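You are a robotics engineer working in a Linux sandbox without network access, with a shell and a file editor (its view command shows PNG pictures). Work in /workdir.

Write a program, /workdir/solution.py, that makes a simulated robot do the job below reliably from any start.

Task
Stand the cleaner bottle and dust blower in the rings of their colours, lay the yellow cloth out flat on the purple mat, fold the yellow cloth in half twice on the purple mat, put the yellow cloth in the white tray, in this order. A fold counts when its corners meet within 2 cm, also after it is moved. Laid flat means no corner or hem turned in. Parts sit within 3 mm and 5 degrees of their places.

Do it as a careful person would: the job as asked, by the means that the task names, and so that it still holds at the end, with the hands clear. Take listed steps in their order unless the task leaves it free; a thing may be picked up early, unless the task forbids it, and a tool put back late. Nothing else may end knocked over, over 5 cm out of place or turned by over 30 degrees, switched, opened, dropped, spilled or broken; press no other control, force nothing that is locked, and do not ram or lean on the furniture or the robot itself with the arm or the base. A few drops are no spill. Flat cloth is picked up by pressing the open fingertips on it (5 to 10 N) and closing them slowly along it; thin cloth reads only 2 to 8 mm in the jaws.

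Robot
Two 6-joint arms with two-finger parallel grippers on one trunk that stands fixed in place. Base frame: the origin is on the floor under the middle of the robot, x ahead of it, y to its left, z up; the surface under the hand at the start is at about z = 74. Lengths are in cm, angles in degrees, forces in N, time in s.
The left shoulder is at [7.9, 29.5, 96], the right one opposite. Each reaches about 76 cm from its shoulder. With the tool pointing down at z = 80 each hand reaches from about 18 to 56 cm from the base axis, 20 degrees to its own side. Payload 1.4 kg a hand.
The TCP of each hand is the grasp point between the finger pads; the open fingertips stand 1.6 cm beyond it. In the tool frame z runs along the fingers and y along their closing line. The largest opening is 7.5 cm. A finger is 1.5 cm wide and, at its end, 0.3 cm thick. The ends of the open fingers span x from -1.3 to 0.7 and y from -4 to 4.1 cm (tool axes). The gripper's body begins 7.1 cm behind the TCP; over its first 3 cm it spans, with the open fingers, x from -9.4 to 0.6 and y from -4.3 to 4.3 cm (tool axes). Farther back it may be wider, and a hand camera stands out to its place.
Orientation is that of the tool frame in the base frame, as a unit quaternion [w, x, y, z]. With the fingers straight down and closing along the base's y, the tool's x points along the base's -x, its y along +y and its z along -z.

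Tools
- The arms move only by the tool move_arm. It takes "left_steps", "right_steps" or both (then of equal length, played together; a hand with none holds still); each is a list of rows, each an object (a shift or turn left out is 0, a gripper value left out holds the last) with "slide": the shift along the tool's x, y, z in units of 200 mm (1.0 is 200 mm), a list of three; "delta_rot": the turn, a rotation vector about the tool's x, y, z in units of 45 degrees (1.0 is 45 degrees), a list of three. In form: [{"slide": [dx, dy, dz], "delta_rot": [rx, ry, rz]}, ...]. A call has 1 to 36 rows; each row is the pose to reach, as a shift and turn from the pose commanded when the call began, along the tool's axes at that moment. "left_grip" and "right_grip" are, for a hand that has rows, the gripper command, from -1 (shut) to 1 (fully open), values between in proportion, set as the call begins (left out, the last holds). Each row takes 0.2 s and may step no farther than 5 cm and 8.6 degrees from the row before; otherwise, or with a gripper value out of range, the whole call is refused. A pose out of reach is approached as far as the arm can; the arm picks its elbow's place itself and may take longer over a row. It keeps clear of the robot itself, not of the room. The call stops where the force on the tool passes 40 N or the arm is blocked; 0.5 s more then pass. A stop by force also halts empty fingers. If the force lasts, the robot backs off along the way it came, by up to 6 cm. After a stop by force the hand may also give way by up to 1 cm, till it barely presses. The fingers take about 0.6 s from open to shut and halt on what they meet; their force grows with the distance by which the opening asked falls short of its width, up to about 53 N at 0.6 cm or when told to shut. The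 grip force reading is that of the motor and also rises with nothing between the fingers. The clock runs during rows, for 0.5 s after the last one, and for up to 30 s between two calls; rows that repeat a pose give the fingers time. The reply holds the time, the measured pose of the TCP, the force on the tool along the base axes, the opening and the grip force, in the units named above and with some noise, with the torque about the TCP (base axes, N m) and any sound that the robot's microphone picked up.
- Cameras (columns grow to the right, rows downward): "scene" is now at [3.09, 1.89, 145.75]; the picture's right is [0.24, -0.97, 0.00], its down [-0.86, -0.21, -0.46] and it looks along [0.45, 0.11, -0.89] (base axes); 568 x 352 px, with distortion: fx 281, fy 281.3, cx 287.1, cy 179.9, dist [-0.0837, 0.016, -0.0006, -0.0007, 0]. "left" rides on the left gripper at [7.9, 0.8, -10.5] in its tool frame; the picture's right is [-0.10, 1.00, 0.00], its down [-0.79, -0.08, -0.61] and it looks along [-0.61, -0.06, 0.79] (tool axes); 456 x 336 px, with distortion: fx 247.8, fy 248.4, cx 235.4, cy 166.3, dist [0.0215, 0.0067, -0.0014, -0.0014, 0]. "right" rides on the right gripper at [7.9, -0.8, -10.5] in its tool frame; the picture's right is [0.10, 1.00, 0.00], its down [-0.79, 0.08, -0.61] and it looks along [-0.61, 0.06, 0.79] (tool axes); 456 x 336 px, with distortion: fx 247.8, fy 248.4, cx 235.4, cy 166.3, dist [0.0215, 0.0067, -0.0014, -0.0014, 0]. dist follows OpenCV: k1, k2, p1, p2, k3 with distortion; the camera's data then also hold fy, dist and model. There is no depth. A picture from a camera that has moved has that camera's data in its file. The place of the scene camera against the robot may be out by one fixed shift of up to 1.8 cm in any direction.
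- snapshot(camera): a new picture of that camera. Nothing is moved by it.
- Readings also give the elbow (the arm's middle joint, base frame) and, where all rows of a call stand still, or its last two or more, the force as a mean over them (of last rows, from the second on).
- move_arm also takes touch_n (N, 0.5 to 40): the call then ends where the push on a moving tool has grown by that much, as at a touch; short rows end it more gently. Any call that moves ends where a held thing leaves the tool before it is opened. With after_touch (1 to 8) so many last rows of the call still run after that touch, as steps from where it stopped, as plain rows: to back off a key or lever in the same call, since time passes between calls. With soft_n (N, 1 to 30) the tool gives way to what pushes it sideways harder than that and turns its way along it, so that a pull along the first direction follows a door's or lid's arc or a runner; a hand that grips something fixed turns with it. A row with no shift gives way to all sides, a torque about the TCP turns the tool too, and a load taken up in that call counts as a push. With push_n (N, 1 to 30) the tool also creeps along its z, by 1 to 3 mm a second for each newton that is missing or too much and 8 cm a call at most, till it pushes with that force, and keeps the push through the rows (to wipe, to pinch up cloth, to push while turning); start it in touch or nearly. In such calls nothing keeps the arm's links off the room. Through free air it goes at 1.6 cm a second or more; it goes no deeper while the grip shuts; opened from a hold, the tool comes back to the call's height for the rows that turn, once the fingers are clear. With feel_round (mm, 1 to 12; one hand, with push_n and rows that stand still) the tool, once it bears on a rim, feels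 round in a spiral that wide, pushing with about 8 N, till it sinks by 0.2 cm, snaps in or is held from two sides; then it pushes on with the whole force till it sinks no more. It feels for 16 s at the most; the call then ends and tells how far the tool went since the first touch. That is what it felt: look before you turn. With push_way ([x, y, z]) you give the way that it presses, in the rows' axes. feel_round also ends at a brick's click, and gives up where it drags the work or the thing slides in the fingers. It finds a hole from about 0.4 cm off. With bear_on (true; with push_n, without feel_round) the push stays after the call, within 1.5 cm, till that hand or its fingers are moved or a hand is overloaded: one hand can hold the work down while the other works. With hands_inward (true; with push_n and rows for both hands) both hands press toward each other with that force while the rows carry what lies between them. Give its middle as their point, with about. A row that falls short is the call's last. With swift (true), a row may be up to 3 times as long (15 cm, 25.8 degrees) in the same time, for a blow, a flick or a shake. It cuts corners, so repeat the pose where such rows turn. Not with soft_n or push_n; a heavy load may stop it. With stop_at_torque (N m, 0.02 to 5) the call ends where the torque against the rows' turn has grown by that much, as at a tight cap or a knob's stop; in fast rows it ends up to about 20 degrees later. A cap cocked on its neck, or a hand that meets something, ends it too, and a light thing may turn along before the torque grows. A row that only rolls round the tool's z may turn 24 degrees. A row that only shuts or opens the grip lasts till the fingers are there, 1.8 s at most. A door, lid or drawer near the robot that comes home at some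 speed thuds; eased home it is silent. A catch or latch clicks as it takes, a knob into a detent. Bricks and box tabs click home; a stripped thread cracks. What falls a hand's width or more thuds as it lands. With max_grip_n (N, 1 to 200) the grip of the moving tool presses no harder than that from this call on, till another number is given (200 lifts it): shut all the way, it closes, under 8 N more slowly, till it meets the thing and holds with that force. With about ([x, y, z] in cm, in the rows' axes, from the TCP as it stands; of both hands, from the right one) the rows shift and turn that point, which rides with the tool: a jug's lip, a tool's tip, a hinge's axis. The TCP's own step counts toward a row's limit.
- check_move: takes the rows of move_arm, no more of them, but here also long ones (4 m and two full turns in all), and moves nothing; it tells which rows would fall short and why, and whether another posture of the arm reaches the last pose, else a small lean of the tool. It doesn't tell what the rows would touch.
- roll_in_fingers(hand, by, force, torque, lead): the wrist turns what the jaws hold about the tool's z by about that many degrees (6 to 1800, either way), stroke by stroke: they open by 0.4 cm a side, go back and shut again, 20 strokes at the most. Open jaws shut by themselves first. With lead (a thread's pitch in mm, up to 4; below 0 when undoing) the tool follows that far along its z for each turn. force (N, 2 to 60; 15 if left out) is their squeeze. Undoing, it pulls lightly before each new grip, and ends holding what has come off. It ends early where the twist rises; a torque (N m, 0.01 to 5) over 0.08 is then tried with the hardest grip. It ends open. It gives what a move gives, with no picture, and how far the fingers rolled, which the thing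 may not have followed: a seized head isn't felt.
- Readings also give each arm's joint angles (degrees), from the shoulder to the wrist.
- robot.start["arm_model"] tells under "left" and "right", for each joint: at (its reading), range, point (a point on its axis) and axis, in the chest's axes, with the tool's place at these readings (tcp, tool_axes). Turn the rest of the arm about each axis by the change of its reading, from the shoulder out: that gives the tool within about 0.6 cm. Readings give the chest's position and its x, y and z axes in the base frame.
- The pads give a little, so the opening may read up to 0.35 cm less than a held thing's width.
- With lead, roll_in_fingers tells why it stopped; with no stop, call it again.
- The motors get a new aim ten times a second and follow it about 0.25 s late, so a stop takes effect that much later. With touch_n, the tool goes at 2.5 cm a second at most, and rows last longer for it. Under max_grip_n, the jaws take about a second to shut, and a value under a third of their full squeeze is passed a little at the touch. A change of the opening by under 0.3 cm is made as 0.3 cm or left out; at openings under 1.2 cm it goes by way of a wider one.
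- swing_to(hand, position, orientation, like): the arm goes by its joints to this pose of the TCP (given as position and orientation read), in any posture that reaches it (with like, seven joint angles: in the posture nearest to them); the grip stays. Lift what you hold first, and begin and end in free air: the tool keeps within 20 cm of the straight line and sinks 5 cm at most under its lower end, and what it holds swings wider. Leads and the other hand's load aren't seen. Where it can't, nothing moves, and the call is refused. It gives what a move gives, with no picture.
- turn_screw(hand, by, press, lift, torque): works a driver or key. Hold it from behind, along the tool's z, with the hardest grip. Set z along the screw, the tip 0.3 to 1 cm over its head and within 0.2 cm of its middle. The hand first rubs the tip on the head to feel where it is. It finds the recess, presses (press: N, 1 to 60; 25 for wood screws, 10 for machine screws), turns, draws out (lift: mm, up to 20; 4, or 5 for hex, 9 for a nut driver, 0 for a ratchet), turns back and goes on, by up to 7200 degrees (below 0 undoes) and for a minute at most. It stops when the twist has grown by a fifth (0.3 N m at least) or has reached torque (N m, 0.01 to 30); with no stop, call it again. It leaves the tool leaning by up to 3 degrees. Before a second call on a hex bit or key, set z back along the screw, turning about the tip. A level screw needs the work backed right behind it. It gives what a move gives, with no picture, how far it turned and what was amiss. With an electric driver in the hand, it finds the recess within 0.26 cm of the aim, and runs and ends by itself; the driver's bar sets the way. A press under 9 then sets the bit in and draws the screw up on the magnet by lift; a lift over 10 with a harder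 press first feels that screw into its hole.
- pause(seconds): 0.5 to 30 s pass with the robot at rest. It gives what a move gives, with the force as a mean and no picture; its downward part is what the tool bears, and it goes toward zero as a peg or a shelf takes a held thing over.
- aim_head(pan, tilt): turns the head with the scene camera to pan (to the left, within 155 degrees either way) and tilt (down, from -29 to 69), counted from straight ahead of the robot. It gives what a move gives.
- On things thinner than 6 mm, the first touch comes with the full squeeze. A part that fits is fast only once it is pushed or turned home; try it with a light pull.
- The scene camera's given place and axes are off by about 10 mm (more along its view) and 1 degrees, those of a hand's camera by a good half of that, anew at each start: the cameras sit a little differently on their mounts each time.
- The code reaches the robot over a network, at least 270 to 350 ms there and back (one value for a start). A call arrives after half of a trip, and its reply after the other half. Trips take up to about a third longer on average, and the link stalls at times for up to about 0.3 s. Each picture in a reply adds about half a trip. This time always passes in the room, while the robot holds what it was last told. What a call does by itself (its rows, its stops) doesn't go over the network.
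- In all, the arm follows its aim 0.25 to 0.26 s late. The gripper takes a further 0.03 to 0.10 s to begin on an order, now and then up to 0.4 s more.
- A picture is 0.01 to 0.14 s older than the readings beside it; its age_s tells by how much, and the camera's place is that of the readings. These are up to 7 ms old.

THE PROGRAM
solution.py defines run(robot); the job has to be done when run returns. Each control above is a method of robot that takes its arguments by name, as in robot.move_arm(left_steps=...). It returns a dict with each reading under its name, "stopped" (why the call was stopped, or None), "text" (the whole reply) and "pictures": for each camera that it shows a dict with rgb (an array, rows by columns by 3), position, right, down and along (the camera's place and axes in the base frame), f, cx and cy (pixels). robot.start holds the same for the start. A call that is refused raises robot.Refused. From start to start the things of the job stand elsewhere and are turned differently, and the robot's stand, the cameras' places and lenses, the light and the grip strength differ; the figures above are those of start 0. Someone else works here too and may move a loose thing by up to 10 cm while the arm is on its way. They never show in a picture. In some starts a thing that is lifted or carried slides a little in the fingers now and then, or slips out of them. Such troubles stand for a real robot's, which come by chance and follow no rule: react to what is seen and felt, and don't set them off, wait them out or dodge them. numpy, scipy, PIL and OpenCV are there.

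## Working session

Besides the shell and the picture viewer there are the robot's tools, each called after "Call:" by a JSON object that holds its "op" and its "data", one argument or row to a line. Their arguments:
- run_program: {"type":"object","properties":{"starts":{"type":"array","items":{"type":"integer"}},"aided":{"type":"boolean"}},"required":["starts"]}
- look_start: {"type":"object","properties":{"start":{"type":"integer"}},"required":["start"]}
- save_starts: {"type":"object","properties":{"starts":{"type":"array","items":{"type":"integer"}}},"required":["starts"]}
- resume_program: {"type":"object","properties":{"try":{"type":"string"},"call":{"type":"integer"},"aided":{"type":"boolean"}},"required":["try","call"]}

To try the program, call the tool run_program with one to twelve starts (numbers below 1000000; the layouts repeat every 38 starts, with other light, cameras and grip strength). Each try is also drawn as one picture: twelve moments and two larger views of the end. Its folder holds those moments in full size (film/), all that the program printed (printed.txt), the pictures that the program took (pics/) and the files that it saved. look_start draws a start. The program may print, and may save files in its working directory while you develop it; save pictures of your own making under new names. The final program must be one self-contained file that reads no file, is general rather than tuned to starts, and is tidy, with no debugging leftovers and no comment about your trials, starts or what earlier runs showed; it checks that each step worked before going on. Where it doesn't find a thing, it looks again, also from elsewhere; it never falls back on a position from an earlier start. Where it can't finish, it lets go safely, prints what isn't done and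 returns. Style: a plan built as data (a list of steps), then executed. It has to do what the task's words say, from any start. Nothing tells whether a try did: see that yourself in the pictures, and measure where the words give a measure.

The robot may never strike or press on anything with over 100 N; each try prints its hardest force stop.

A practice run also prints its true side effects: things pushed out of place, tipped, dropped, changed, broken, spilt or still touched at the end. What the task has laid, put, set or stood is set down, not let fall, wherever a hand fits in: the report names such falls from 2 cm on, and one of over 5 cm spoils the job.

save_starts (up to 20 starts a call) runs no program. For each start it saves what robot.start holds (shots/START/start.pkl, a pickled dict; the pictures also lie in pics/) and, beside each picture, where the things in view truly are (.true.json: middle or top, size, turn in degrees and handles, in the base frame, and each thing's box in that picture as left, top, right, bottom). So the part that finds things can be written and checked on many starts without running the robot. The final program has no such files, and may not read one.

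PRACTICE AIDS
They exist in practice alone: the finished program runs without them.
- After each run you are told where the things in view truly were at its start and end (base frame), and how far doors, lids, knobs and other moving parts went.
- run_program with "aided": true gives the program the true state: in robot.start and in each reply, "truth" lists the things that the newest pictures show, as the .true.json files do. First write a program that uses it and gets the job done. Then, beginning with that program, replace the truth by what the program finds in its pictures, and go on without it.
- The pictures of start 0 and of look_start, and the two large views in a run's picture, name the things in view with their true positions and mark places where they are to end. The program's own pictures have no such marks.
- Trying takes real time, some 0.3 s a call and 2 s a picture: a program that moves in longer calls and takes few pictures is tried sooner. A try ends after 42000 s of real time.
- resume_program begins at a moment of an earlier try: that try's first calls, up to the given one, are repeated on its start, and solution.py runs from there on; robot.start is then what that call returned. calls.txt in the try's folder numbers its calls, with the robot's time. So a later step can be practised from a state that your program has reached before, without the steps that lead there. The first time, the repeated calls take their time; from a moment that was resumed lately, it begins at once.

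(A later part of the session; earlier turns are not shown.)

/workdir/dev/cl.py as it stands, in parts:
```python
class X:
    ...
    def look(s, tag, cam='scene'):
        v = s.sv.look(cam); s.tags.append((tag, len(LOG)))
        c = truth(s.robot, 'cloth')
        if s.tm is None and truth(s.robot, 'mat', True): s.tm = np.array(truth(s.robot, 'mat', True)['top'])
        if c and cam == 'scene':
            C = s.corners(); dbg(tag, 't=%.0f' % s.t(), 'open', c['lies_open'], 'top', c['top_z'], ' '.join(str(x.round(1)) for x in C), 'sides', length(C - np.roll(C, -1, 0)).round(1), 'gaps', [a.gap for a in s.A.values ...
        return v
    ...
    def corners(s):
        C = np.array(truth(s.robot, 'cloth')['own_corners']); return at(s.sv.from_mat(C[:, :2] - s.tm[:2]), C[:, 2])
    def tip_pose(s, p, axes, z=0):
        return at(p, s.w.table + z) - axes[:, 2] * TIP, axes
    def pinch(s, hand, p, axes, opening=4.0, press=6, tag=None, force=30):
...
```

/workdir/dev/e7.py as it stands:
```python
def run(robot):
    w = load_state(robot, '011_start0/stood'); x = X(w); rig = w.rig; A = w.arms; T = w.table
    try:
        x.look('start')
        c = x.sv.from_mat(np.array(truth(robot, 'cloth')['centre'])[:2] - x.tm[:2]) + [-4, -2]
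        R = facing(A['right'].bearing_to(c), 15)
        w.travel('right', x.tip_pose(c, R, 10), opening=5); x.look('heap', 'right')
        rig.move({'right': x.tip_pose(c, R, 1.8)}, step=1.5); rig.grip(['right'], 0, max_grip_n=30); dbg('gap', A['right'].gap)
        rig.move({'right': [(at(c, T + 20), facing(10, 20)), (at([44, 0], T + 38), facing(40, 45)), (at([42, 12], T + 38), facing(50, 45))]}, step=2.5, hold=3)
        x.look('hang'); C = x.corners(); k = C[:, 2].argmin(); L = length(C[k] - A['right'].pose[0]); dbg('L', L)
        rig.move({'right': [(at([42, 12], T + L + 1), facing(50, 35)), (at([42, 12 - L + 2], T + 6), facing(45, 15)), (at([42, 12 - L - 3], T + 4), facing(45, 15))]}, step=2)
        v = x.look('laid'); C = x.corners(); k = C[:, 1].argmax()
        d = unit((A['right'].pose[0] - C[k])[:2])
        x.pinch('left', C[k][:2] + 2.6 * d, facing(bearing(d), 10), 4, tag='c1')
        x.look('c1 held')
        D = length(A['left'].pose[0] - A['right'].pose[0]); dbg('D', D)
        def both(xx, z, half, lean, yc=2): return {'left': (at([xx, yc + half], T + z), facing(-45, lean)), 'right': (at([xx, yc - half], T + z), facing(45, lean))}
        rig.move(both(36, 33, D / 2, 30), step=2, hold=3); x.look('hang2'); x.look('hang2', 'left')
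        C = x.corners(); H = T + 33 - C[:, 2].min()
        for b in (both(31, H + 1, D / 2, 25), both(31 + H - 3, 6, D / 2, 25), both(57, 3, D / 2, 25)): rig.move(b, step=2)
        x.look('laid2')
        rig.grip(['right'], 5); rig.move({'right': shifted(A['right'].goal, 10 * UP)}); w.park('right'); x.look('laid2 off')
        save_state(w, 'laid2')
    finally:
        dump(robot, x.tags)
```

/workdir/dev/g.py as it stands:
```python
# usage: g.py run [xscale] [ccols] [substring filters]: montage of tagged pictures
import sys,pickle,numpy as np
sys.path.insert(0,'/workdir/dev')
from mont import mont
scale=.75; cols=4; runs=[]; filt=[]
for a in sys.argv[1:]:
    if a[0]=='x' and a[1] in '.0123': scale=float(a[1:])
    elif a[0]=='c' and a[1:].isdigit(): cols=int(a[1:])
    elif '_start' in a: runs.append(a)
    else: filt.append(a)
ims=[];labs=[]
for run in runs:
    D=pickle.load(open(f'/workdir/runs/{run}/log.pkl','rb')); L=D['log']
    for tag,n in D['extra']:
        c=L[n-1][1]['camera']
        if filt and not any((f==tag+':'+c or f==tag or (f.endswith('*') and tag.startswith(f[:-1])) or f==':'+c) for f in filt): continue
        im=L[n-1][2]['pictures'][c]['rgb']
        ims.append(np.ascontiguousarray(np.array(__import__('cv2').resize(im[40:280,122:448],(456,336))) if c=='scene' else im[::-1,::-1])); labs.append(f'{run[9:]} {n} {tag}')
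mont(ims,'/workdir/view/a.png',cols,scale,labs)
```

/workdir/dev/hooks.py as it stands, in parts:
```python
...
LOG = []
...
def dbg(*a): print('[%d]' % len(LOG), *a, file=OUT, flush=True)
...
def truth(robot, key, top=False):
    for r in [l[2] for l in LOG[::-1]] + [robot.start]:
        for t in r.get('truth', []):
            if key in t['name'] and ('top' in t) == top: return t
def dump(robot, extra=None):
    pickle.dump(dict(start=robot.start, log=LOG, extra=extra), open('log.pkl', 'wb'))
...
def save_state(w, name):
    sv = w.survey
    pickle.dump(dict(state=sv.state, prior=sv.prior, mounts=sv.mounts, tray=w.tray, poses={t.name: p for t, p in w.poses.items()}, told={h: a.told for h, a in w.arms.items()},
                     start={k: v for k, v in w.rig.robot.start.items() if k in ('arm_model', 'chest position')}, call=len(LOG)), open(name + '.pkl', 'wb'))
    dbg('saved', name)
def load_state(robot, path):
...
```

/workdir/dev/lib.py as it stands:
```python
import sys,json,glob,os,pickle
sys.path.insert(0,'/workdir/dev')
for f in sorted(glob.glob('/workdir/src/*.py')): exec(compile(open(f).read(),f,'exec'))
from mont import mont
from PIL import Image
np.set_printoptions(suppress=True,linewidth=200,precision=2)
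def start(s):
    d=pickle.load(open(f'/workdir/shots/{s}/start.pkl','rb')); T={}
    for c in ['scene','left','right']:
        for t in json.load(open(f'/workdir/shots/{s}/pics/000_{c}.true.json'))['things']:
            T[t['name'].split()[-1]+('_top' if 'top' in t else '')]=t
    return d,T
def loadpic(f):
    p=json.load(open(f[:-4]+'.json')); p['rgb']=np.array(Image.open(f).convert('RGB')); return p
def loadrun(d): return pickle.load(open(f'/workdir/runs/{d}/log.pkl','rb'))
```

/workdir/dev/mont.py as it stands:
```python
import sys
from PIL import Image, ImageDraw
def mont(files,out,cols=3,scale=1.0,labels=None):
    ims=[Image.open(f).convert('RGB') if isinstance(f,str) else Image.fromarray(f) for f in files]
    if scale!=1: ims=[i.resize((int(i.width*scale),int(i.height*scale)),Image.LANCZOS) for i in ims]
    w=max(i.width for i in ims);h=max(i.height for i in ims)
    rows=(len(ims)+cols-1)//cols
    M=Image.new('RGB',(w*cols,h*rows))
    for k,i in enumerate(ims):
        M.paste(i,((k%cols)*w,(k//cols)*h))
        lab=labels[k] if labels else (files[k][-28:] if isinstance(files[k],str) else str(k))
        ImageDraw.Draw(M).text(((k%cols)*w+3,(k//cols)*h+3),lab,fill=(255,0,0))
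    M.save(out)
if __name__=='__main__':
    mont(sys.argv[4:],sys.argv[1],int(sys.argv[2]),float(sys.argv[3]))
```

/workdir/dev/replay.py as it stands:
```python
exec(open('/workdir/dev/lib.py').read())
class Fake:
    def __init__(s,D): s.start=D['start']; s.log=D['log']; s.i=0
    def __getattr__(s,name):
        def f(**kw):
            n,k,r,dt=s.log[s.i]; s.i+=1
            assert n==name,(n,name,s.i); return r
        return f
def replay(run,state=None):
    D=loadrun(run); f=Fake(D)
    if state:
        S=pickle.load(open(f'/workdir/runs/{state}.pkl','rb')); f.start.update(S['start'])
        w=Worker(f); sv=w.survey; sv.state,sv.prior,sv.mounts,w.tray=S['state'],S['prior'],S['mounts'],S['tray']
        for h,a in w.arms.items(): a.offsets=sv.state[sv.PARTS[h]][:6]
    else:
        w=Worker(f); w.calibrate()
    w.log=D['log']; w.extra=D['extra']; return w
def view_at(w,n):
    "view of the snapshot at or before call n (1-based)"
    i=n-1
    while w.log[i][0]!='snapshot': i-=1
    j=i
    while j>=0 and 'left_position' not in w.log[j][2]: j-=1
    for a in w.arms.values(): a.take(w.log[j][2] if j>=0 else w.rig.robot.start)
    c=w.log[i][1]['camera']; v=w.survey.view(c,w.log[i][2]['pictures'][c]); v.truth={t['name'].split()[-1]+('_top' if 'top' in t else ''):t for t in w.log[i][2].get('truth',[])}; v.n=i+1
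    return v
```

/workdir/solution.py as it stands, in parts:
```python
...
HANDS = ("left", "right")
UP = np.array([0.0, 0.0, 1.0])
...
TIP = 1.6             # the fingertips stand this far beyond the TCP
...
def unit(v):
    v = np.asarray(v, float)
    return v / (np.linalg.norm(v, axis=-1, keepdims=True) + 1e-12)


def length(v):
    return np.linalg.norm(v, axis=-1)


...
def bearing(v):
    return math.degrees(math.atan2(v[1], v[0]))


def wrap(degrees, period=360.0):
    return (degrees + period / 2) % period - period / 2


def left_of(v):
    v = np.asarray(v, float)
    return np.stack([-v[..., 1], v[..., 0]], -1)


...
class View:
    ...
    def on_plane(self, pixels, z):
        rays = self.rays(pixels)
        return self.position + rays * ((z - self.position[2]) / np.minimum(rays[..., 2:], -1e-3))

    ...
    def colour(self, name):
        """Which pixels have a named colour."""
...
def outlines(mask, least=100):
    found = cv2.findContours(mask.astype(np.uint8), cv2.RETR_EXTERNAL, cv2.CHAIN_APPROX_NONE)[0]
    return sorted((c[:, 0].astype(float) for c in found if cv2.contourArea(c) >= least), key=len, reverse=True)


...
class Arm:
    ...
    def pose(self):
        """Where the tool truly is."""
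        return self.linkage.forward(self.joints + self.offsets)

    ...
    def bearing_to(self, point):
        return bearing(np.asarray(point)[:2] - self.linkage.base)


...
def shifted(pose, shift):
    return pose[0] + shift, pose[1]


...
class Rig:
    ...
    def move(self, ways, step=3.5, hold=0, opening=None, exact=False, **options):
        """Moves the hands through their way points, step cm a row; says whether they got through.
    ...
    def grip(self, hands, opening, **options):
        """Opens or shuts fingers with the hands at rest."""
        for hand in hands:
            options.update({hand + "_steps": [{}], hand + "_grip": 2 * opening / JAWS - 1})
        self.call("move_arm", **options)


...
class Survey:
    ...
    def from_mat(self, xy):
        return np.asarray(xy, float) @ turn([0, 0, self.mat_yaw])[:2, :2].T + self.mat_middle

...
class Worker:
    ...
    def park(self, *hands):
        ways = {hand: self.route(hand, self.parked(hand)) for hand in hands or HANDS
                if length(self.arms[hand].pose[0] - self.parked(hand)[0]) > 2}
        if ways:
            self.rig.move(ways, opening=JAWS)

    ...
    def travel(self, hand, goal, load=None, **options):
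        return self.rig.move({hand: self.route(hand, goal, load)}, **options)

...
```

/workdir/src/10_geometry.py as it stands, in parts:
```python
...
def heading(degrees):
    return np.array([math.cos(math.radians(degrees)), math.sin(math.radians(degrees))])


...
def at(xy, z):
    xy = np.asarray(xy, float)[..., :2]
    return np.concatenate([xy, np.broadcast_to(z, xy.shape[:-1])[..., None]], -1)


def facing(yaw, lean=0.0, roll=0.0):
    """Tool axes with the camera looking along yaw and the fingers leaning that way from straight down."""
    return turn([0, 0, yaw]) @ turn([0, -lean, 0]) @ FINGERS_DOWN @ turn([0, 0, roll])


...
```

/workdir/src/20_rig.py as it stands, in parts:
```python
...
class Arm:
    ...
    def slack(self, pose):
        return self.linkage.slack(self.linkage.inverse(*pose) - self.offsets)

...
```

```bash
cd /workdir; cat src/30_survey.py src/40_things.py
```

```text
# ---------------------------------------------------------------- calibration against the mat

MAT = np.array([69.2, 49.2])                    # depth and width
TIP_SEEN = np.array([0.62, 3.95, 1.32])        # the corner of an open finger that its camera sees as its end


def mat_border(view):
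    """Pixels where the purple meets its pale border."""
    mask = cv2.morphologyEx(view.colour("purple").astype(np.uint8), cv2.MORPH_OPEN, np.ones((3, 3)))
    green = view.smooth[..., 1]
    found = [np.zeros((0, 2))]
    for outline in outlines(mask, 300):
        pixels, normals = outline[::4], outward(outline)[::4]
        edge, rise = steepest(green, pixels, normals, 3)
        inside, outside = sample(green, edge - 3 * normals), sample(green, edge + 1.5 * normals)
        keep = view.shows(edge, 5) & (rise > 0.07 * inside) & (outside > 1.2 * inside)
        keep &= sample(view.saturation, edge + 1.5 * normals) < 0.3
        found.append(edge[keep])
    return np.vstack(found)


def finger_ends(views):
    """The ends of both open fingers, which stay dark while the room behind them changes."""
    light = np.mean([view.value for view in views], 0)
    floor = np.percentile(light[230:], 30)
    mask = cv2.morphologyEx((light < (floor + np.median(light[60:200])) / 2).astype(np.uint8), cv2.MORPH_OPEN, np.ones((3, 3)))
    count, labels, stats, _ = cv2.connectedComponentsWithStats(mask[:235])
    fingers = sorted((k for k in range(1, count) if stats[k, 1] + stats[k, 3] == 235), key=lambda k: -stats[k, 4])[:2]
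    ends = []
    for k in sorted(fingers, key=lambda k: stats[k, 0]):
        v = stats[k, 1]
        u = int(np.flatnonzero(labels[v] == k).mean())
        if not (90 < v < 200 and 100 < u < 370):
            return None
        patch = cv2.resize(light[v - 8:v + 16, u - 12:u + 12], None, fx=4, fy=4, interpolation=cv2.INTER_CUBIC)
        shape = outlines(patch < (np.median(patch[:16]) + np.percentile(patch[-24:], 10)) / 2)
        if not shape:
            return None
        ends.append((shape[0][shape[0][:, 1] <= shape[0][:, 1].min() + 5].mean(0) + 0.5) / 4 - 0.5 + [u - 12, v - 8])
    return np.array(ends) if len(ends) == 2 else None


class Survey:
    """Finds the joints' offsets, the cameras' mounts and the mat's place from pictures of its border."""

    PARTS = {"left": slice(0, 12), "right": slice(12, 24), "scene": slice(24, 33), "mat": slice(33, 37)}
    ARM_SPREAD = [1.0, 1.0, 1.5, 2.0, 2.0, 2.0, 0.6, 0.6, 0.8, 0.7, 0.7, 0.7]
    SPREAD = np.array(ARM_SPREAD * 2 + [0.8, 0.8, 1.2, 1.0, 1.0, 1.0, 1.0, 1.0, 1.0] + [30, 30, 30, 0.3])

    def __init__(self, rig):
        self.rig = rig
        self.state = np.zeros(37)
        self.prior = np.zeros(37)
        self.state[36] = self.prior[36] = 74.0
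        self.borders = []
        self.fingers = {}
        self.mounts = {}

    @property
    def table(self):
        return self.state[36]

    @property
    def mat_middle(self):
        return self.state[33:35]

    @property
    def mat_yaw(self):
        return self.state[35]

    def to_mat(self, xy):
        return (np.asarray(xy)[..., :2] - self.mat_middle) @ turn([0, 0, self.mat_yaw])[:2, :2]

    def from_mat(self, xy):
        return np.asarray(xy, float) @ turn([0, 0, self.mat_yaw])[:2, :2].T + self.mat_middle

    def camera(self, view, state):
        """True place and axes of the camera that took a picture."""
        part = state[self.PARTS[view.name]]
        position, axes = view.given
        if view.name == "scene":
            return position + axes @ part[:3] + part[6:], axes @ turn(part[3:6])
        true = self.rig.arms[view.name].linkage.forward(view.joints + part[:6])
        change = true[1] @ view.tool[1].T
        return true[0] + change @ (position + axes @ part[6:9] - view.tool[0]), change @ axes @ turn(part[9:])

    def view(self, name, picture):
        view = View(picture)
        view.name = name
        if name in HANDS:
            arm = self.rig.arms[name]
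            view.joints, view.tool, view.gap = arm.joints, arm.read, arm.gap
            self.mounts.setdefault(name, ((view.given[0] - arm.read[0]) @ arm.read[1], arm.read[1].T @ view.given[1]))
        view.position, view.axes = self.camera(view, self.state)
        return view

    def look(self, name):
        return self.view(name, self.rig.call("snapshot", camera=name)["pictures"][name])

    def add(self, view):
        """Takes a picture into the calibration."""
        pixels = mat_border(view)
        if len(pixels) > 20:
            self.borders.append((view, view.local_rays(pixels)))

    def add_fingers(self, views):
        """Takes the fingertips of one hand into the calibration, from several of its pictures."""
        ends = finger_ends(views)
        if ends is not None:
            self.fingers[views[0].name] = views[0].local_rays(ends)

    def tips_seen(self, hand, state):
        """Both open fingertips in the axes of their camera."""
        part = state[self.PARTS[hand]]
        position, axes = self.mounts[hand]
        return (TIP_SEEN * [[1, -1, 1], [1, 1, 1]] - position - axes @ part[6:9]) @ axes @ turn(part[9:])

    def border_misses(self, view, rays, state):
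        """By how many pixels each ray misses each of the mat's four edges, and where it meets the table."""
        position, axes = self.camera(view, state)
        frame = turn([0, 0, state[35]])
        origin = (position - state[[33, 34, 36]]) @ frame
        rays = rays @ axes.T @ frame
        normals = unit(np.array([[origin[2], 0, side * MAT[0] / 2 - origin[0]] for side in (1, -1)] +
                                [[0, origin[2], side * MAT[1] / 2 - origin[1]] for side in (1, -1)]))
        return rays @ normals.T * view.focal, origin[:2] - rays[:, :2] * origin[2] / np.minimum(rays[:, 2:], -1e-3)

    def find_mat(self, view):
        """First guess of the mat's place: the rectangle that runs through most of the border."""
        points = view.on_plane(mat_border(view), self.table)[:, :2]
        inside = view.on_plane(np.argwhere(view.colour("purple"))[::25, ::-1], self.table)[:, :2]
        if len(points) < 40 or len(inside) < 100:
            return False
        middle = np.median(inside, 0)
        shifts = np.arange(-25, 25, 0.5)
        best = (0,)
        for yaw in bearing(middle) + np.arange(-44, 45):
            frame = turn([0, 0, yaw])[:2, :2]
            local = (points - middle) @ frame
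            votes = [np.exp(-((np.abs(local[:, k] - shifts[:, None]) - MAT[k] / 2) / 1.5) ** 2).sum(1) -
                     len(points) * (np.abs(((inside - middle) @ frame)[:, k] - shifts[:, None]) > MAT[k] / 2 + 3).mean(1)
                     for k in (0, 1)]
            best = max(best, (votes[0].max() + votes[1].max(), yaw, *(middle + frame @ shifts[[v.argmax() for v in votes]])))
        self.state[33:36] = self.prior[33:36] = best[2], best[3], best[1]
        return best[0] > 30

    def solve(self, scales=(16, 8, 4, 2, 1, 0.7, 0.7)):
        """Robust least squares over all pictures so far; gives the typical miss in pixels."""
        for scale in scales:
            normal = np.diag(self.SPREAD ** -2.0)
            slope = normal @ (self.state - self.prior)
            seen = []
            for name, misses, sigma in self.terms(scale):
                columns = np.r_[self.PARTS[name], self.PARTS["mat"]]
                miss = misses(self.state)
                change = np.array([misses(self.state + 1e-3 * np.eye(37)[k]) - miss for k in columns]) * 1e3
                weight = 1 / sigma ** 2 / (1 + (miss / scale) ** 2) ** 2 if sigma > 1 else np.full(len(miss), sigma ** -2)
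                normal[np.ix_(columns, columns)] += change * weight @ change.T
                slope[columns] += change @ (weight * miss)
                seen.append(miss)
            self.state = self.state - np.linalg.solve(normal, slope)
        for hand in HANDS:
            self.rig.arms[hand].offsets = self.state[self.PARTS[hand]][:6]
        return np.median(np.abs(np.concatenate(seen)))

    def terms(self, scale):
        for view, rays in self.borders:
            misses, spots = self.border_misses(view, rays, self.state)
            beyond = np.abs(spots) > MAT / 2 + scale
            edge = (np.abs(misses) + 1e3 * beyond[:, [1, 1, 0, 0]]).argmin(1)
            pick = np.arange(len(rays)), edge
            yield view.name, lambda s, v=view, r=rays, p=pick: self.border_misses(v, r, s)[0][p], 4.0
        for hand, rays in self.fingers.items():
            yield hand, lambda s, h=hand, r=rays: 250 * (unit(self.tips_seen(h, s)) - r).ravel(), 0.8


# ---------------------------------------------------------------- the bottle, the blower and the tray

class Shape:
    """A solid of revolution. Its pose is the middle of its foot and a frame whose z is its axis."""

    def __init__(self, name, colour, parts, circles, hole=0.0):
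        self.name, self.colour, self.circles, self.hole = name, colour, circles, hole
        self.colours = [colour for colour, _ in parts]
        self.profile = np.concatenate([line for _, line in parts]).astype(float)
        self.height, self.radius = self.profile.max(0)
        rows = []
        for index, (_, line) in enumerate(parts):
            for a, b in zip(np.array(line[:-1], float), np.array(line[1:], float)):
                count = math.ceil(length(b - a) / 0.45)
                rows += [(*(a + (b - a) * (k + 0.5) / count), *unit(b - a), index) for k in range(count)]
        self.levels, self.radii, self.rises, self.spreads, self.parts = np.array(rows).T
        self.main = max(index for index, name in enumerate(self.colours) if name == colour)
        self.middle = self.levels[self.parts == self.main].mean()

    def hides(self, pose, points, eye, margin=-0.06):
        """Whether the shape stands between the eye and each point."""
        way = points[:, None] + unit(eye - points)[:, None] * np.arange(0.15, 14, 0.3)[:, None]
        local = (way - pose[0]) @ pose[1]
        level, radius = local[..., 2], length(local[..., :2])
        inside = (level > -margin) & (level < self.height + margin) & (radius > self.hole - margin - 0.1)
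        return (inside & (radius < np.interp(level, *self.profile.T) + margin)).any(1)

    def side(self, eye, angles):
        """Points on the side, in the shape's frame, at given angles from the direction of the eye."""
        angles = angles + math.atan2(eye[1], eye[0])
        out = at(np.stack([np.cos(angles), np.sin(angles)], -1), 0)
        return out * self.radii[:, None, None] + UP * self.levels[:, None, None], out

    def blot(self, view, pose, margin=0.0):
        """Takes the shape out of a picture's mask of its colour."""
        points, out = self.side(UP, np.radians(np.tile(np.arange(0, 360, 30.0), (len(self.levels), 1))))
        pixels = view.project(pose[0] + (points + margin * out).reshape(-1, 3) @ pose[1].T)
        hull = cv2.convexHull(np.clip(pixels, -2000, 2000).astype(np.int32))
        view.colour(self.colour)[cv2.fillConvexPoly(np.zeros(view.hue.shape, np.uint8), hull, 1) > 0] = False

    def likeness(self, view, pose, shifts=np.zeros((1, 3))):
        """How well the picture shows the shape's colours at a pose, for each shift of it."""
        eye = (view.position - pose[0]) @ pose[1]
        points, out = self.side(eye, np.radians(np.tile(np.arange(-165, 180, 30.0), (len(self.levels), 1))))
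        normals = out * self.rises[:, None, None] - UP * self.spreads[:, None, None]
        front = np.sum(normals * unit(eye - points), -1) > 0.2
        parts, points = np.tile(self.parts[:, None], 12)[front], pose[0] + points[front] @ pose[1].T
        seen = ~self.hides(pose, points, view.position)
        score = np.ones(len(shifts))
        for index, colour in enumerate(self.colours):
            spots = points[seen & (parts == index)]
            if len(spots) > 2:
                pixels = view.project(spots + shifts[:, None])
                share = np.where(view.shows(pixels, 0), sample(view.colour(colour), pixels), 0.6).mean(1)
                score *= share if index == self.main else 0.5 + share / 2
        return score

    def search(self, view, pose, reach, step):
        """The best score and pose within reach of a pose."""
        shifts = at(grid(reach, step), 0)
        score = self.likeness(view, pose, shifts)
        return score.max(), (pose[0] + shifts[score >= 0.97 * score.max()].mean(0), pose[1])

    def edges(self, eye, squeezed):
        """Points and tangents of the outline and the sharp circles, in the shape's frame."""
        cosine = (self.radii + self.spreads * (eye[2] - self.levels) / np.maximum(self.rises, 1e-3)) / length(eye[:2])
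        points, out = self.side(eye, np.arccos(np.clip(cosine, -1, 1))[:, None] * [-1, 1])
        tangents = out * self.spreads[:, None, None] + UP * self.rises[:, None, None]
        keep = (np.abs(cosine) < 0.98) & (np.abs(self.levels - squeezed[0]) > squeezed[1])
        ring = at([heading(a) for a in range(0, 360, 10)], 0)
        return (np.vstack([points[keep].reshape(-1, 3)] + [ring * radius + UP * level for level, radius in self.circles]),
                np.vstack([tangents[keep].reshape(-1, 3)] + [np.cross(UP, ring)] * len(self.circles)))

    def fit(self, view, pose, spread, axes=np.eye(3), squeezed=(0, -1), cover=None):
        """Shifts and turns a pose, within a spread along given axes, till its edges lie on the picture's.

        Gives the share of the edges that were found, and the pose."""
        pivot = pose[0] + pose[1][:, 2] * self.height / 2

        def moved(x):
            change = turn(axes @ x[3:])
            return pivot + axes @ x[:3] + change @ (pose[0] - pivot), change @ pose[1]

        def pixels_of(points, x):
            base, frame = moved(x)
            return view.project(base + points @ frame.T)

        x = np.zeros(6)
        for reach, scale in ((8, 5), (6, 3), (4, 2), (3, 1.2), (2, 0.8), (2, 0.6)):
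            base, frame = moved(x)
            points, tangents = self.edges((view.position - base) @ frame, squeezed)
            spots = base + points @ frame.T
            keep = view.shows(view.project(spots), 4) & ~self.hides((base, frame), spots, view.position)
            if cover:
                keep &= ~cover[0].hides(cover[1], spots, view.position, 0.3)
            if keep.sum() < 12:
                return 0.0, pose
            points, pixels = points[keep], pixels_of(points[keep], x)
            normals = unit(left_of(pixels_of(points + 0.01 * tangents[keep], x) - pixels))
            found, rise = steepest(view.smooth, pixels, normals, reach)
            miss = np.sum((found - pixels) * normals, 1)
            change = np.array([np.sum((pixels_of(points, x + 1e-3 * e) - pixels) * normals, 1) for e in np.eye(6)]) * 1e3
            weight = np.clip(rise / 15, 0, 1) ** 2 / (1 + (miss / scale) ** 2) ** 2 / (1 + scale) ** 2
            firmness = np.array(spread, float) ** -2
            x += np.linalg.solve(change * weight @ change.T + np.diag(firmness), change @ (weight * miss) - firmness * x)
        return np.mean((np.abs(miss) < 1.2) & (rise > 4)), moved(x)

    def find(self, view, table, allowed):
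        """Searches a whole picture for the shape, standing or lying; gives the best score and pose."""
        lying = [turn([0, 0, yaw]) @ turn([0, 90, 0]) for yaw in range(0, 360, 15)]
        _, _, stats, middles = cv2.connectedComponentsWithStats(view.colour(self.colour).astype(np.uint8))
        best = 0.0, None
        for area, pixel in zip(stats[1:, 4], middles[1:]):
            for frame in [np.eye(3)] + lying:
                middle = view.on_plane(pixel, table + (self.middle if frame[2, 2] > 0.5 else self.radius))
                size = area * (length(middle - view.position) / view.focal) ** 2
                if 6 < size < 150 and allowed(middle):
                    score, pose = self.search(view, (middle - frame[:, 2] * self.middle, frame), 2.4, 0.8)
                    best = max(best, (score * (1 if frame[2, 2] > 0.5 else 0.85), pose), key=lambda entry: entry[0])
        return self.search(view, best[1], 1.5, 0.25) if best[1] else best


def ring_shape(colour, height, inner, outer):
    parts = [(colour, [(0, outer), (height, outer), (height, inner)])]
    ring = Shape(colour + " ring", colour, parts, [(0, outer), (height, outer), (height, inner), (0, inner)], inner)
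    ring.profile = ring.profile[:2]
    return ring


BOTTLE = Shape("cleaner bottle", "blue",
               [("blue", [(0, 1.85), (0.15, 2), (2, 2)]), ("pale", [(2, 2.05), (7.3, 2.05)]),
                ("blue", [(7.3, 2.05), (8.7, 2.05), (9.7, 2), (11.3, 1.05), (11.6, 1.05)]),
                ("pale", [(11.6, 1.2), (12.8, 1.2), (12.81, 0.73), (14.4, 0.73)])],
               [(0.05, 1.95), (2, 2.05), (7.3, 2.05), (8.7, 2.05)])
BLOWER = Shape("dust blower", "red",
               [("black", [(0, 1.5), (1.7, 1.5)]),
                ("red", [(1.7, 1.55), (2, 1.9), (2.5, 2.14), (3, 2.27), (4, 2.4), (5, 2.44), (6, 2.4), (7, 2.25),
                         (7.5, 2.1), (8, 1.75), (8.35, 0.9)]),
                ("black", [(8.35, 0.87), (9, 0.87), (9.4, 0.38), (12.8, 0.18)])],
               [(0, 1.5), (8.35, 0.87)])
RINGS = {BOTTLE: ring_shape("blue", 3.16, 2.2, 2.67), BLOWER: ring_shape("red", 1.44, 1.7, 2.16)}
GRIP_LEVEL = {BOTTLE: 8.0, BLOWER: 5.9}
SQUEEZED = {BOTTLE: (7.8, 1.5), BLOWER: (5.4, 2.9)}     # the levels whose outline the fingers change: middle and reach

TRAY = np.array([33.0, 25.6])                   # outer depth and width
TRAY_FLOOR, TRAY_RIM = 0.4, 2.8                 # over the table
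RING_SPOTS = {BOTTLE: (12.4, 5.0), BLOWER: (12.4, -5.0)}
CLOTH_SPOT = (-3.8, 0.0)                        # the middle of the large compartment


def find_tray(view, table, near, yaw):
    """Middle and turn of the tray: the rectangle that is pale within its rim and darker outside."""
    along = np.linspace(-0.45, 0.45, 12)
    sides = [(np.c_[along, np.full(12, s / 2)], (0, s)) for s in (1, -1)] + [(np.c_[np.full(12, s / 2), along], (s, 0)) for s in (1, -1)]
    rim = np.vstack([line * TRAY for line, _ in sides])
    out = np.repeat([normal for _, normal in sides], 12, 0)
    pale = view.smooth.min(2)
    best = 0.0, np.asarray(near, float), yaw
    for reach, step, turns, band in ((18, 1.5, np.arange(-30, 31, 6), 1.6), (1.5, 0.5, np.arange(-4, 5), 0.8), (0.5, 0.25, (-0.5, 0, 0.5), 0.5)):
        middles, tried = best[1] + grid(reach, step), []
        for angle in best[2] + np.array(turns):
            frame = turn([0, 0, angle])[:2, :2]
            inside, outside = (sample(pale, view.project(at(middles[:, None] + (rim + side * band * out) @ frame.T, table + TRAY_RIM)))
                               for side in (-1, 1))
            score = np.clip((inside - outside) / (inside + outside + 20), -0.1, 0.2).mean(1)
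            for thing, spot in RING_SPOTS.items():
                top = at(middles + frame @ spot, table + RINGS[thing].height)[:, None] + at(grid(2, 1), 0)
                score += 0.1 * sample(view.colour(thing.colour), view.project(top)).mean(1)
            tried.append((score.max(), middles[score.argmax()], angle))
        best = max(tried, key=lambda entry: entry[0])
    return best
```

```bash
cd /workdir; cat > dev/t.py <<'E'
exec(open('/workdir/dev/replay.py').read())
w=replay('012_start0','011_start0/stood'); a=w.arms['right']; print(a.linkage.base,a.linkage.shoulder,a.linkage.upper,a.linkage.fore,a.linkage.link,a.linkage.wrist,a.linkage.crook)
for tw in (0,45,90):
  print('twist',tw,'rows: height over table, cols r; cell = range of lean with slack>6')
  rs=range(20,66,5); print('    '+''.join('%10d'%r for r in rs))
  for z in (2,10,18,26,34,40,46,52):
    row=''
    for r in rs:
        ok=[l for l in range(-40,100,5) if a.slack((at(a.linkage.base+r*heading(20),74+z),facing(20+tw,l)))>6]
        row+='%10s'%('%d..%d'%(ok[0],ok[-1]) if ok else '-')
    print('%4d'%z+row)
E
python dev/t.py
```

```text
[  6.01 -30.  ] [ 2.   96.01] 26.400488631841643 25.224880574543853 7.394985630135964 [ -4.4    0.01 -16.63] 13.760382646319698
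twist 0 rows: height over table, cols r; cell = range of lean with slack>6
            20        25        30        35        40        45        50        55        60        65
   2   -40..25   -40..40   -35..55   -25..60   -20..65    -5..70     5..75    20..80    30..85    40..95
  10   -40..40   -40..45   -30..55   -20..70   -10..70    -5..75    10..80    20..85    35..90    45..95
  18   -30..60   -20..60   -15..65   -10..80    -5..85     5..85    15..90    25..90    40..95    50..95
  26    -5..70    -5..80     0..85     5..90    10..95    15..95    25..95    35..95    45..95    55..95
  34    20..80    15..95    20..95    20..95    25..95    30..95    40..95    45..95    55..95    65..95
  40    35..95    30..95    30..95    30..95    35..95    40..95    50..95    55..95    65..95    75..95
  46    45..95    45..95    40..95    45..95    45..95    50..95    60..95    65..95    75..95    85..95
  52    60..95    55..95    55..95    55..95    60..95    65..95    70..95    75..95    85..95    95..95
twist 45 rows: height over table, cols r; cell = range of lean with slack>6
            20        25        30        35        40        45        50        55        60        65
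   2   -40..75   -40..80   -40..75   -35..75   -25..80   -10..80     5..85    20..85    40..90    55..95
  10   -40..75   -40..80   -40..80   -30..80   -20..80   -10..85    10..85    25..90    40..95    60..95
  18   -35..75   -30..80   -25..85   -15..85    -5..85     5..90    15..90    35..95    50..95    65..95
  26    -5..75    -5..80     0..90     5..90    10..90    20..95    30..95    45..95    60..95    70..95
  34    30..60    25..80    25..95    25..95    30..95    35..95    45..95    60..95    70..95    80..95
  40         -    50..80    45..95    40..95    45..95    50..95    60..95    70..95    80..95    90..95
  46         -    70..80    60..95    55..95    60..95    65..95    70..95    80..95    90..95         -
  52         -         -    70..95    70..95    70..95    75..95    80..95    90..95         -         -
twist 90 rows: height over table, cols r; cell = range of lean with slack>6
            20        25        30        35        40        45        50        55        60        65
   2   -40..30   -40..35   -40..35   -40..40   -40..45   -40..45   -30..50         -         -         -
  10   -40..30   -40..35   -40..35   -40..40   -40..45   -40..45   -25..40         -         -         -
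  18   -40..30   -40..35   -40..35   -40..40   -40..45   -35..35         -         -         -         -
  26   -25..20   -30..25   -30..25   -20..15         -         -         -         -         -         -
  34         -         -         -         -         -         -         -         -         -         -
  40         -         -         -         -         -         -         -         -         -         -
  46         -         -         -         -         -         -         -         -         -         -
  52         -         -         -         -         -         -         -         -         -         -
```

```bash
cd /workdir; cat >> dev/cl.py <<'E'
    def aim(s, hand, tip, yaw, lean):
        a = s.A[hand]; best = None
        for l in np.arange(lean, 92, 2.0):
            R = facing(yaw, l); p = (np.array(tip, float) + [0, 0, s.w.table] - R[:, 2] * TIP, R); k = a.slack(p)
            if k > 7: return p
            if best is None or k > best[0]: best = k, p
        dbg('   !! reach', hand, np.round(tip, 1), yaw, 'slack %.1f' % best[0])
        return best[1]
    def now(s, hand):
        p, R = s.A[hand].goal; t = p + R[:, 2] * TIP - [0, 0, s.w.table]
        yaw = bearing(R[:2, 1]) - 90
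        return np.r_[t, yaw, math.degrees(math.atan2(R[:2, 2] @ heading(yaw), -R[2, 2]))]
    def carry(s, ways, step=2.5, **k):
        "ways: hand -> list of (x, y, h, yaw, lean)"
        hands = list(ways); cur = [s.now(h) for h in hands]; out = {h: [] for h in hands}
        for leg in zip(*ways.values()):
            leg = [np.array(p, float) for p in leg]
            for c, p in zip(cur, leg): p[3] = c[3] + wrap(p[3] - c[3])
            n = max(1, math.ceil(max(length(p[:3] - c[:3]) for c, p in zip(cur, leg)) / step))
            for i in range(1, n + 1):
                for h, c, p in zip(hands, cur, leg):
                    q = c + (p - c) * i / n; out[h].append(s.aim(h, q[:3], q[3], q[4]))
            cur = leg
        ok = s.rig.move(out, step=4.5, **k)
        if not ok: dbg('   !! carry fell short', {k: v for k, v in LOG[-1][2].items() if 'reach' in k or 'short' in k})
        return ok
E
cat > dev/e8.py <<'E'
def run(robot):
    w = load_state(robot, '011_start0/stood'); x = X(w); rig = w.rig; A = w.arms; T = w.table
    try:
        x.look('start')
        c = x.sv.from_mat(np.array(truth(robot, 'cloth')['centre'])[:2] - x.tm[:2]) + [-4, -2]
        R = facing(A['right'].bearing_to(c), 15)
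        w.travel('right', x.tip_pose(c, R, 10), opening=5)
        rig.move({'right': x.tip_pose(c, R, 1.8)}, step=1.5); rig.grip(['right'], 0, max_grip_n=30); dbg('gap', A['right'].gap)
        x.carry({'right': [(*c, 20, 10, 15), (42, -10, 46, 30, 30), (42, 8, 46, 45, 30)]}, hold=5)
        x.look('hang'); C = x.corners(); k = C[:, 2].argmin(); L = length(C[k] - A['right'].pose[0]); dbg('L', L)
        x.carry({'right': [(42, 8, L - 1, 45, 30), (42, 8 - L + 6, 6, 30, 15), (42, 8 - L - 2, 4, 30, 15)]})
        v = x.look('laid'); C = x.corners(); k = C[:, 1].argmax()
        d = unit((A['right'].pose[0] - C[k])[:2])
        x.pinch('left', C[k][:2] + 2.6 * d, facing(bearing(d), 10), 4, tag='c1')
        x.look('c1 held')
        save_state(w, 'c1')
        rig.grip(['right'], 5); rig.move({'right': shifted(A['right'].goal, 10 * UP)}); w.park('right')
        x.carry({'left': [(42, 0, 30, -50, 30), (42, -5, 52, -45, 30)]}, hold=5)
        x.look('hang2'); C = x.corners(); dbg('from tcp', length(C - A['left'].pose[0]))
        rig.move({'right': (at([20, -28], T + 28), facing(45, 70))}); x.look('hang2', 'right'); w.park('right')
        L = length(C - A['left'].pose[0]).max()
        x.carry({'left': [(36, -25, L + 2, -60, 30), (36, -25 + L - 8, 8, -45, 15), (36, -25 + L - 4, 3, -45, 15)]})
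        x.look('kite')
        save_state(w, 'kite')
    finally:
        dump(robot, x.tags)
E
cat src/*.py dev/hooks.py dev/cl.py dev/e8.py > solution.py
```

```text
(no output)
```

Call:
{"op": "resume_program", "data": {
  "try": "011_start0",
  "call": 86,
  "aided": true
}}

```text
start 0: the program ran to its end; ended at 211 s after 28 calls; force stops 0; side effects: clean cloth is still touched; picture: runs/013_start0/film.png
truly, at the start (base frame, cm): blue screen cleaner bottle middle [42.9, 16.1, 81.2], turned -69.0 degrees; red dust blower middle [60.9, 7.5, 80.4], turned 2.0 degrees; yellow cloth middle [43.9, -23.8, 75.8], its own corners [[37.6, -19.3, 74.1], [36.0, -30.8, 74.1], [51.3, -24.1, 74.1], [43.5, -15.6, 74.5]], 25% lying open; purple mat top [54.6, 8.6, 74.0], turned -90.0 degrees; white tray top [36.8, 46.9, 74.4], turned -90.0 degrees; white tray middle [40.6, 46.9, 75.8], turned -90.0 degrees
truly, at the end (base frame, cm): red dust blower middle [53.0, 42.0, 80.8], turned 39.0 degrees; yellow cloth middle [36.8, -1.7, 75.2], its own corners [[36.1, 0.2, 74.1], [38.9, -25.8, 74.2], [35.7, -2.4, 74.1], [35.3, 22.7, 77.7]], 51% lying open; purple mat top [54.6, 8.6, 74.0], turned -90.0 degrees; white tray top [36.8, 46.9, 74.4], turned -90.0 degrees; white tray middle [40.6, 46.9, 75.8], turned -90.0 degrees
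```

```bash
cd /workdir; cat runs/013_start0/dbg.txt | cut -c1-260; python dev/g.py 013_start0 x.8
```

```text
[1] start t=0 open 0.25 top 79.9 [ 36.3 -19.4  74.1] [ 34.6 -30.9  74.1] [ 49.9 -24.4  74.1] [ 42.2 -15.8  74.5] sides [11.6 16.7 11.5  7. ] gaps [7.5, 7.5]
[4] gap 0.2
[6] hang t=160 open 0.12 top 121.2 [36.6 10.8 89.2] [ 40.2   2.2 112. ] [44.3  6.7 98.3] [42.3 15.  82.9] sides [24.6 15.  17.6  9.5] gaps [7.5, 0.19]
[6] L 38.57250003954955
[8] laid t=167 open 0.36 top 79.2 [34.9 -6.7 74.1] [ 38.4 -29.8  74.1] [ 44.  -12.7  74.1] [35.   4.3 74.3] sides [23.3 18.  19.2 11. ] gaps [7.5, 0.19]
[12]    STOPPED stopped in row 5 (left hand): the force on the tool changed by as much as was asked; the commanded pose now lies on the row's line, as far along as th
[14] pinch left touch z 0.35 F [-2.25  1.93  6.42] [ 1.37 -0.33  8.19] gap 0.16 32.7 tip [ 0.81 -0.09  0.24] t=182
[16]    lifted gap 0.16 33.2
[18] c1 held t=184 open 0.36 top 79.1 [34.9 -6.7 74.1] [ 38.4 -29.8  74.1] [ 44.  -12.6  74.1] [35.   4.2 77.2] sides [23.3 18.1 19.3 11.3] gaps [0.16, 0.19]
[18] saved c1
[23] hang2 t=196 open 0.15 top 125.9 [38.5  2.3 94.6] [45.1 -9.9 78. ] [40.3 -7.3 92.7] [ 40.1  -3.7 124.7] sides [21.7 15.7 32.2 30.7] gaps [0.16, 7.46]
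[23] from tcp [32.83 49.26 34.19  2.21]
[26]    STOPPED stopped in row 4 (right hand): the arm was blocked; the commanded pose is now the measured one
[28] kite t=210 open 0.51 top 78.0 [35.   0.1 74.1] [ 37.5 -26.   74.2] [34.6 -2.5 74.1] [34.4 22.6 77.7] sides [26.2 23.6 25.4 22.8] gaps [0.16, 7.46]
[28] saved kite
```

View /workdir/view/a.png

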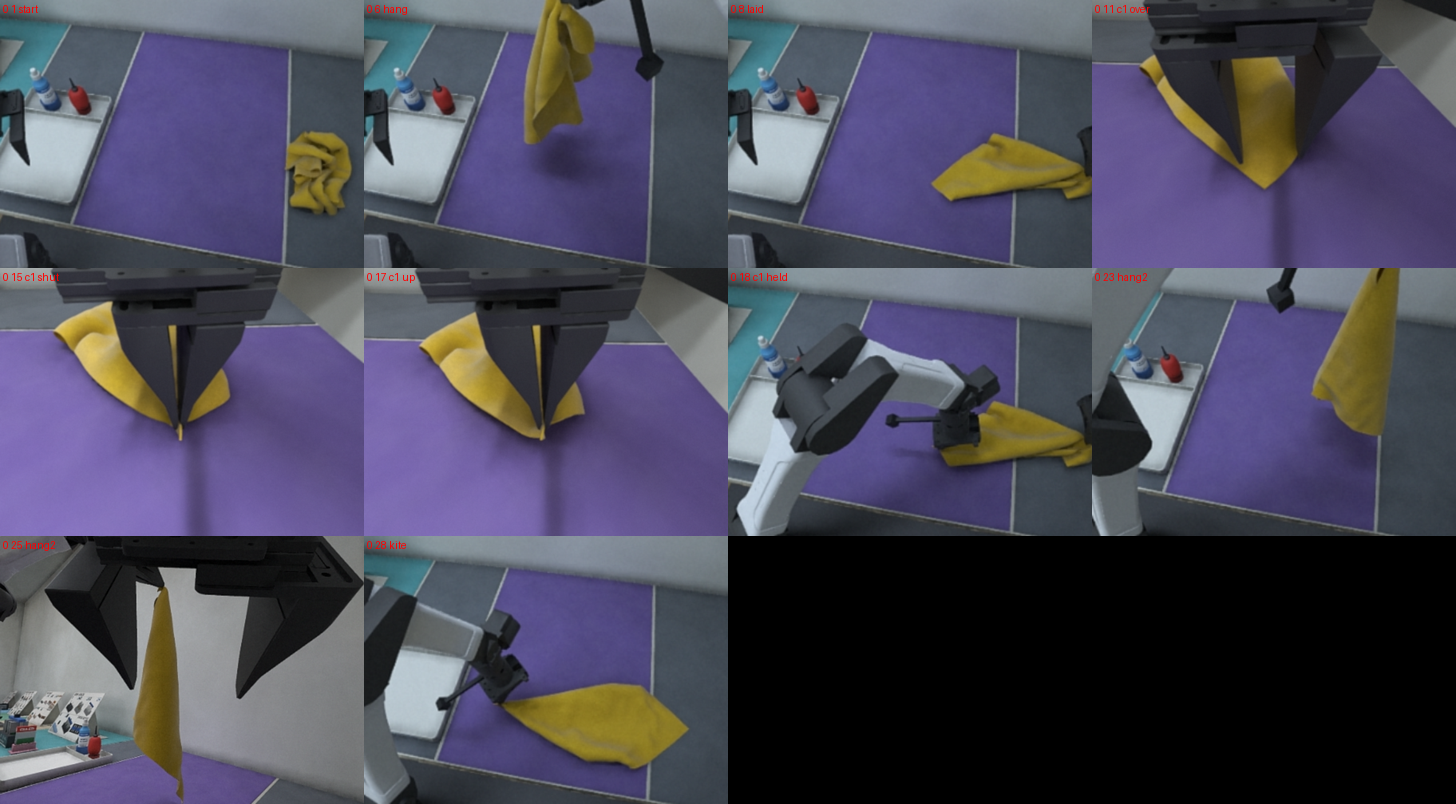

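```bash
cd /workdir; cat >> dev/cl.py <<'E'
    def outline(s, v, z=0.3):
        o = outlines(cv2.morphologyEx(v.colour('yellow').astype(np.uint8), cv2.MORPH_OPEN, np.ones((2, 2))))[0]
        return v.on_plane(o, s.w.table + z)[:, :2]
    def tip(s, hand):
        p, R = s.A[hand].pose; return p + R[:, 2] * TIP - [0, 0, s.w.table]
E
cat > dev/e9.py <<'E'
def run(robot):
    w = load_state(robot, '013_start0/kite'); x = X(w); rig = w.rig; A = w.arms; T = w.table
    try:
        v = x.look('kite'); o = x.outline(v); c1 = x.tip('left')[:2]
        c3 = o[length(o - c1).argmax()]; ax = unit(c3 - c1); n = left_of(ax)
        S = o[((o - c1) @ n).argmax()]; dbg('c3', c3, 'S', S, length(S - c1), length(S - c3))
        d = -n
        p = S + 2.0 * d
        x.pinch('right', p, facing(bearing(c1 - S), 10), 4, tag='S')
        D = length(x.tip('left') - x.tip('right')); dbg('D', D)
        def both(xx, z, half, lean, yc=2, yaw=45): return {'left': (xx, yc + half, z, -yaw, lean), 'right': (xx, yc - half, z, yaw, lean)}
        def go(*bs, **k): return x.carry({h: [b[h] for b in bs] for h in HANDS}, **k)
        go(both(40, 20, D / 2 - .5, 20), both(38, 40, D / 2 - .3, 30), hold=4); x.look('hang3')
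        go(both(32, 32, D / 2 - .3, 25), both(54, 8, D / 2 - .3, 25), both(60, 3, D / 2 - .3, 25)); x.look('laid3')
        rig.grip(['right'], 4); x.carry({'right': [x.now('right') + [0, 0, 10, 0, 0]]}); w.park('right'); v = x.look('laid3 off')
        save_state(w, 'laid3')
        C = x.corners(); k = C[:, 0].argmin(); d = unit(unit(C[k - 1] - C[k]) + unit(C[(k + 1) % 4] - C[k]))[:2]; dbg('d', d)
        x.pinch('right', C[k][:2] + 2.6 * d, facing(bearing(d), 10), 4, tag='c4')
        D = length(x.tip('left') - x.tip('right')); dbg('D', D); D = 31.3
        go(both(42, 20, D / 2 - 1, 20), both(40, 40, D / 2, 30), hold=4); x.look('hang4')
        save_state(w, 'hang4')
        go(both(31, 34, D / 2, 25), both(53, 10, D / 2, 25), both(60, 3, D / 2, 25), both(61, 1, D / 2, 25)); x.look('laid4')
        rig.grip(HANDS, 4); x.carry({h: [x.now(h) + [1, 0, 10, 0, 0]] for h in HANDS}); w.park(); v = x.look('laid4 off')
        save_state(w, 'flat')
    finally:
        dump(robot, x.tags)
E
cat src/*.py dev/hooks.py dev/cl.py dev/e9.py > solution.py; tail -3 runs/013_start0/calls.txt
```

```text
112 201.9 s move_arm
113 209.9 s move_arm
114 210.2 s snapshot
```

Call:
{"op": "resume_program", "data": {
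  "try": "013_start0",
  "call": 114,
  "aided": true
}}

```text
start 0: the program ran to its end; ended at 282 s after 35 calls; force stops 0; side effects: none; picture: runs/014_start0/film.png
truly, at the start (base frame, cm): blue screen cleaner bottle middle [42.9, 16.1, 81.2], turned -69.0 degrees; red dust blower middle [60.9, 7.5, 80.4], turned 2.0 degrees; yellow cloth middle [43.9, -23.8, 75.8], its own corners [[37.6, -19.3, 74.1], [36.0, -30.8, 74.1], [51.3, -24.1, 74.1], [43.5, -15.6, 74.5]], 25% lying open; purple mat top [54.6, 8.6, 74.0], turned -90.0 degrees; white tray top [36.8, 46.9, 74.4], turned -90.0 degrees; white tray middle [40.6, 46.9, 75.8], turned -90.0 degrees
truly, at the end (base frame, cm): blue screen cleaner bottle middle [53.1, 52.0, 81.6], turned -22.0 degrees; red dust blower middle [53.0, 42.0, 80.8], turned 39.0 degrees; yellow cloth middle [49.2, 1.6, 74.5], its own corners [[59.5, -14.4, 75.7], [40.8, -16.8, 74.1], [29.1, 16.3, 74.1], [64.3, 19.0, 75.5]], 80% lying open; purple mat top [54.6, 8.6, 74.0], turned -90.0 degrees; white tray top [36.8, 46.9, 74.4], turned -90.0 degrees; white tray middle [40.6, 46.9, 75.8], turned -90.0 degrees
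```

```bash
cd /workdir; cat runs/014_start0/dbg.txt | cut -c1-220; python dev/g.py 014_start0 x.8
```

```text
[1] kite t=0 open 0.51 top 78.0 [35.   0.1 74.1] [ 37.5 -26.   74.2] [34.6 -2.5 74.1] [34.4 22.6 77.7] sides [26.2 23.6 25.4 22.8] gaps [0.16, 7.46]
[1] c3 [ 37.69 -25.7 ] S [ 47.21 -11.15] 33.614476056299836 17.391510616169484
[5]    STOPPED stopped in row 4 (right hand): the force on the tool changed by as much as was asked; the commanded pose now lies on the row's line, as far along as t
[7] pinch right touch z 0.59 F [-1.07 -0.17  1.21] [-0.3   0.9   8.26] gap 0.24 32.8 tip [-0.61 -0.45 -0.2 ] t=224
[9]    lifted gap 0.24 32.4
[10] D 33.28921896956367
[12] hang3 t=233 open 0.15 top 116.8 [37.8  1.8 86. ] [ 35.8 -16.2  99.6] [ 35.5 -10.5 102. ] [ 36.5  20.4 113.9] sides [22.7  6.2 33.1 33.5] gaps [0.16, 0.24]
[14] laid3 t=239 open 0.53 top 80.3 [35.3  1.5 75.8] [ 49.  -18.8  76.9] [ 48.5 -12.1  74.1] [58.3 20.1 77.4] sides [24.5  7.3 33.8 29.7] gaps [0.16, 0.24]
[18] laid3 off t=246 open 0.56 top 77.8 [35.2  1.5 75.8] [ 49.  -18.7  77.2] [ 48.6 -12.2  74.1] [58.3 20.1 77.3] sides [24.5  7.2 33.9 29.7] gaps [0.16, 7.5]
[18] saved laid3
[18] d [ 0.99 -0.14]
[22]    STOPPED stopped in row 5 (right hand): the force on the tool changed by as much as was asked; the commanded pose now lies on the row's line, as far along as t
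[24] pinch right touch z 0.21 F [ 0.23 -0.4   4.5 ] [-1.46 -0.61  7.74] gap 0.23 32.7 tip [ 0.21  0.9  -0.1 ] t=259
[26]    lifted gap 0.22 32.5
[27] D 28.082128101873813
[29] hang4 t=267 open 0.14 top 116.5 [ 37.9 -14.2 116.3] [ 42.6 -17.5  85.5] [37.6 15.4 80.4] [ 38.   18.9 113.9] sides [31.3 33.7 33.7 33.2] gaps [0.16, 0.22]
[29] saved hang4
[31] laid4 t=273 open 0.77 top 78.2 [ 59.7 -13.9  78.2] [ 39.5 -17.   74.1] [28.2 16.2 74.1] [59.7 18.7 75.6] sides [20.9 35.1 31.7 32.7] gaps [0.16, 0.22]
[35] laid4 off t=282 open 0.8 top 77.0 [ 58.2 -14.8  75.7] [ 39.5 -17.   74.1] [28.2 16.2 74.1] [63.4 18.6 75.5] sides [18.9 35.1 35.3 33.7] gaps [7.46, 7.5]
[35] saved flat
```

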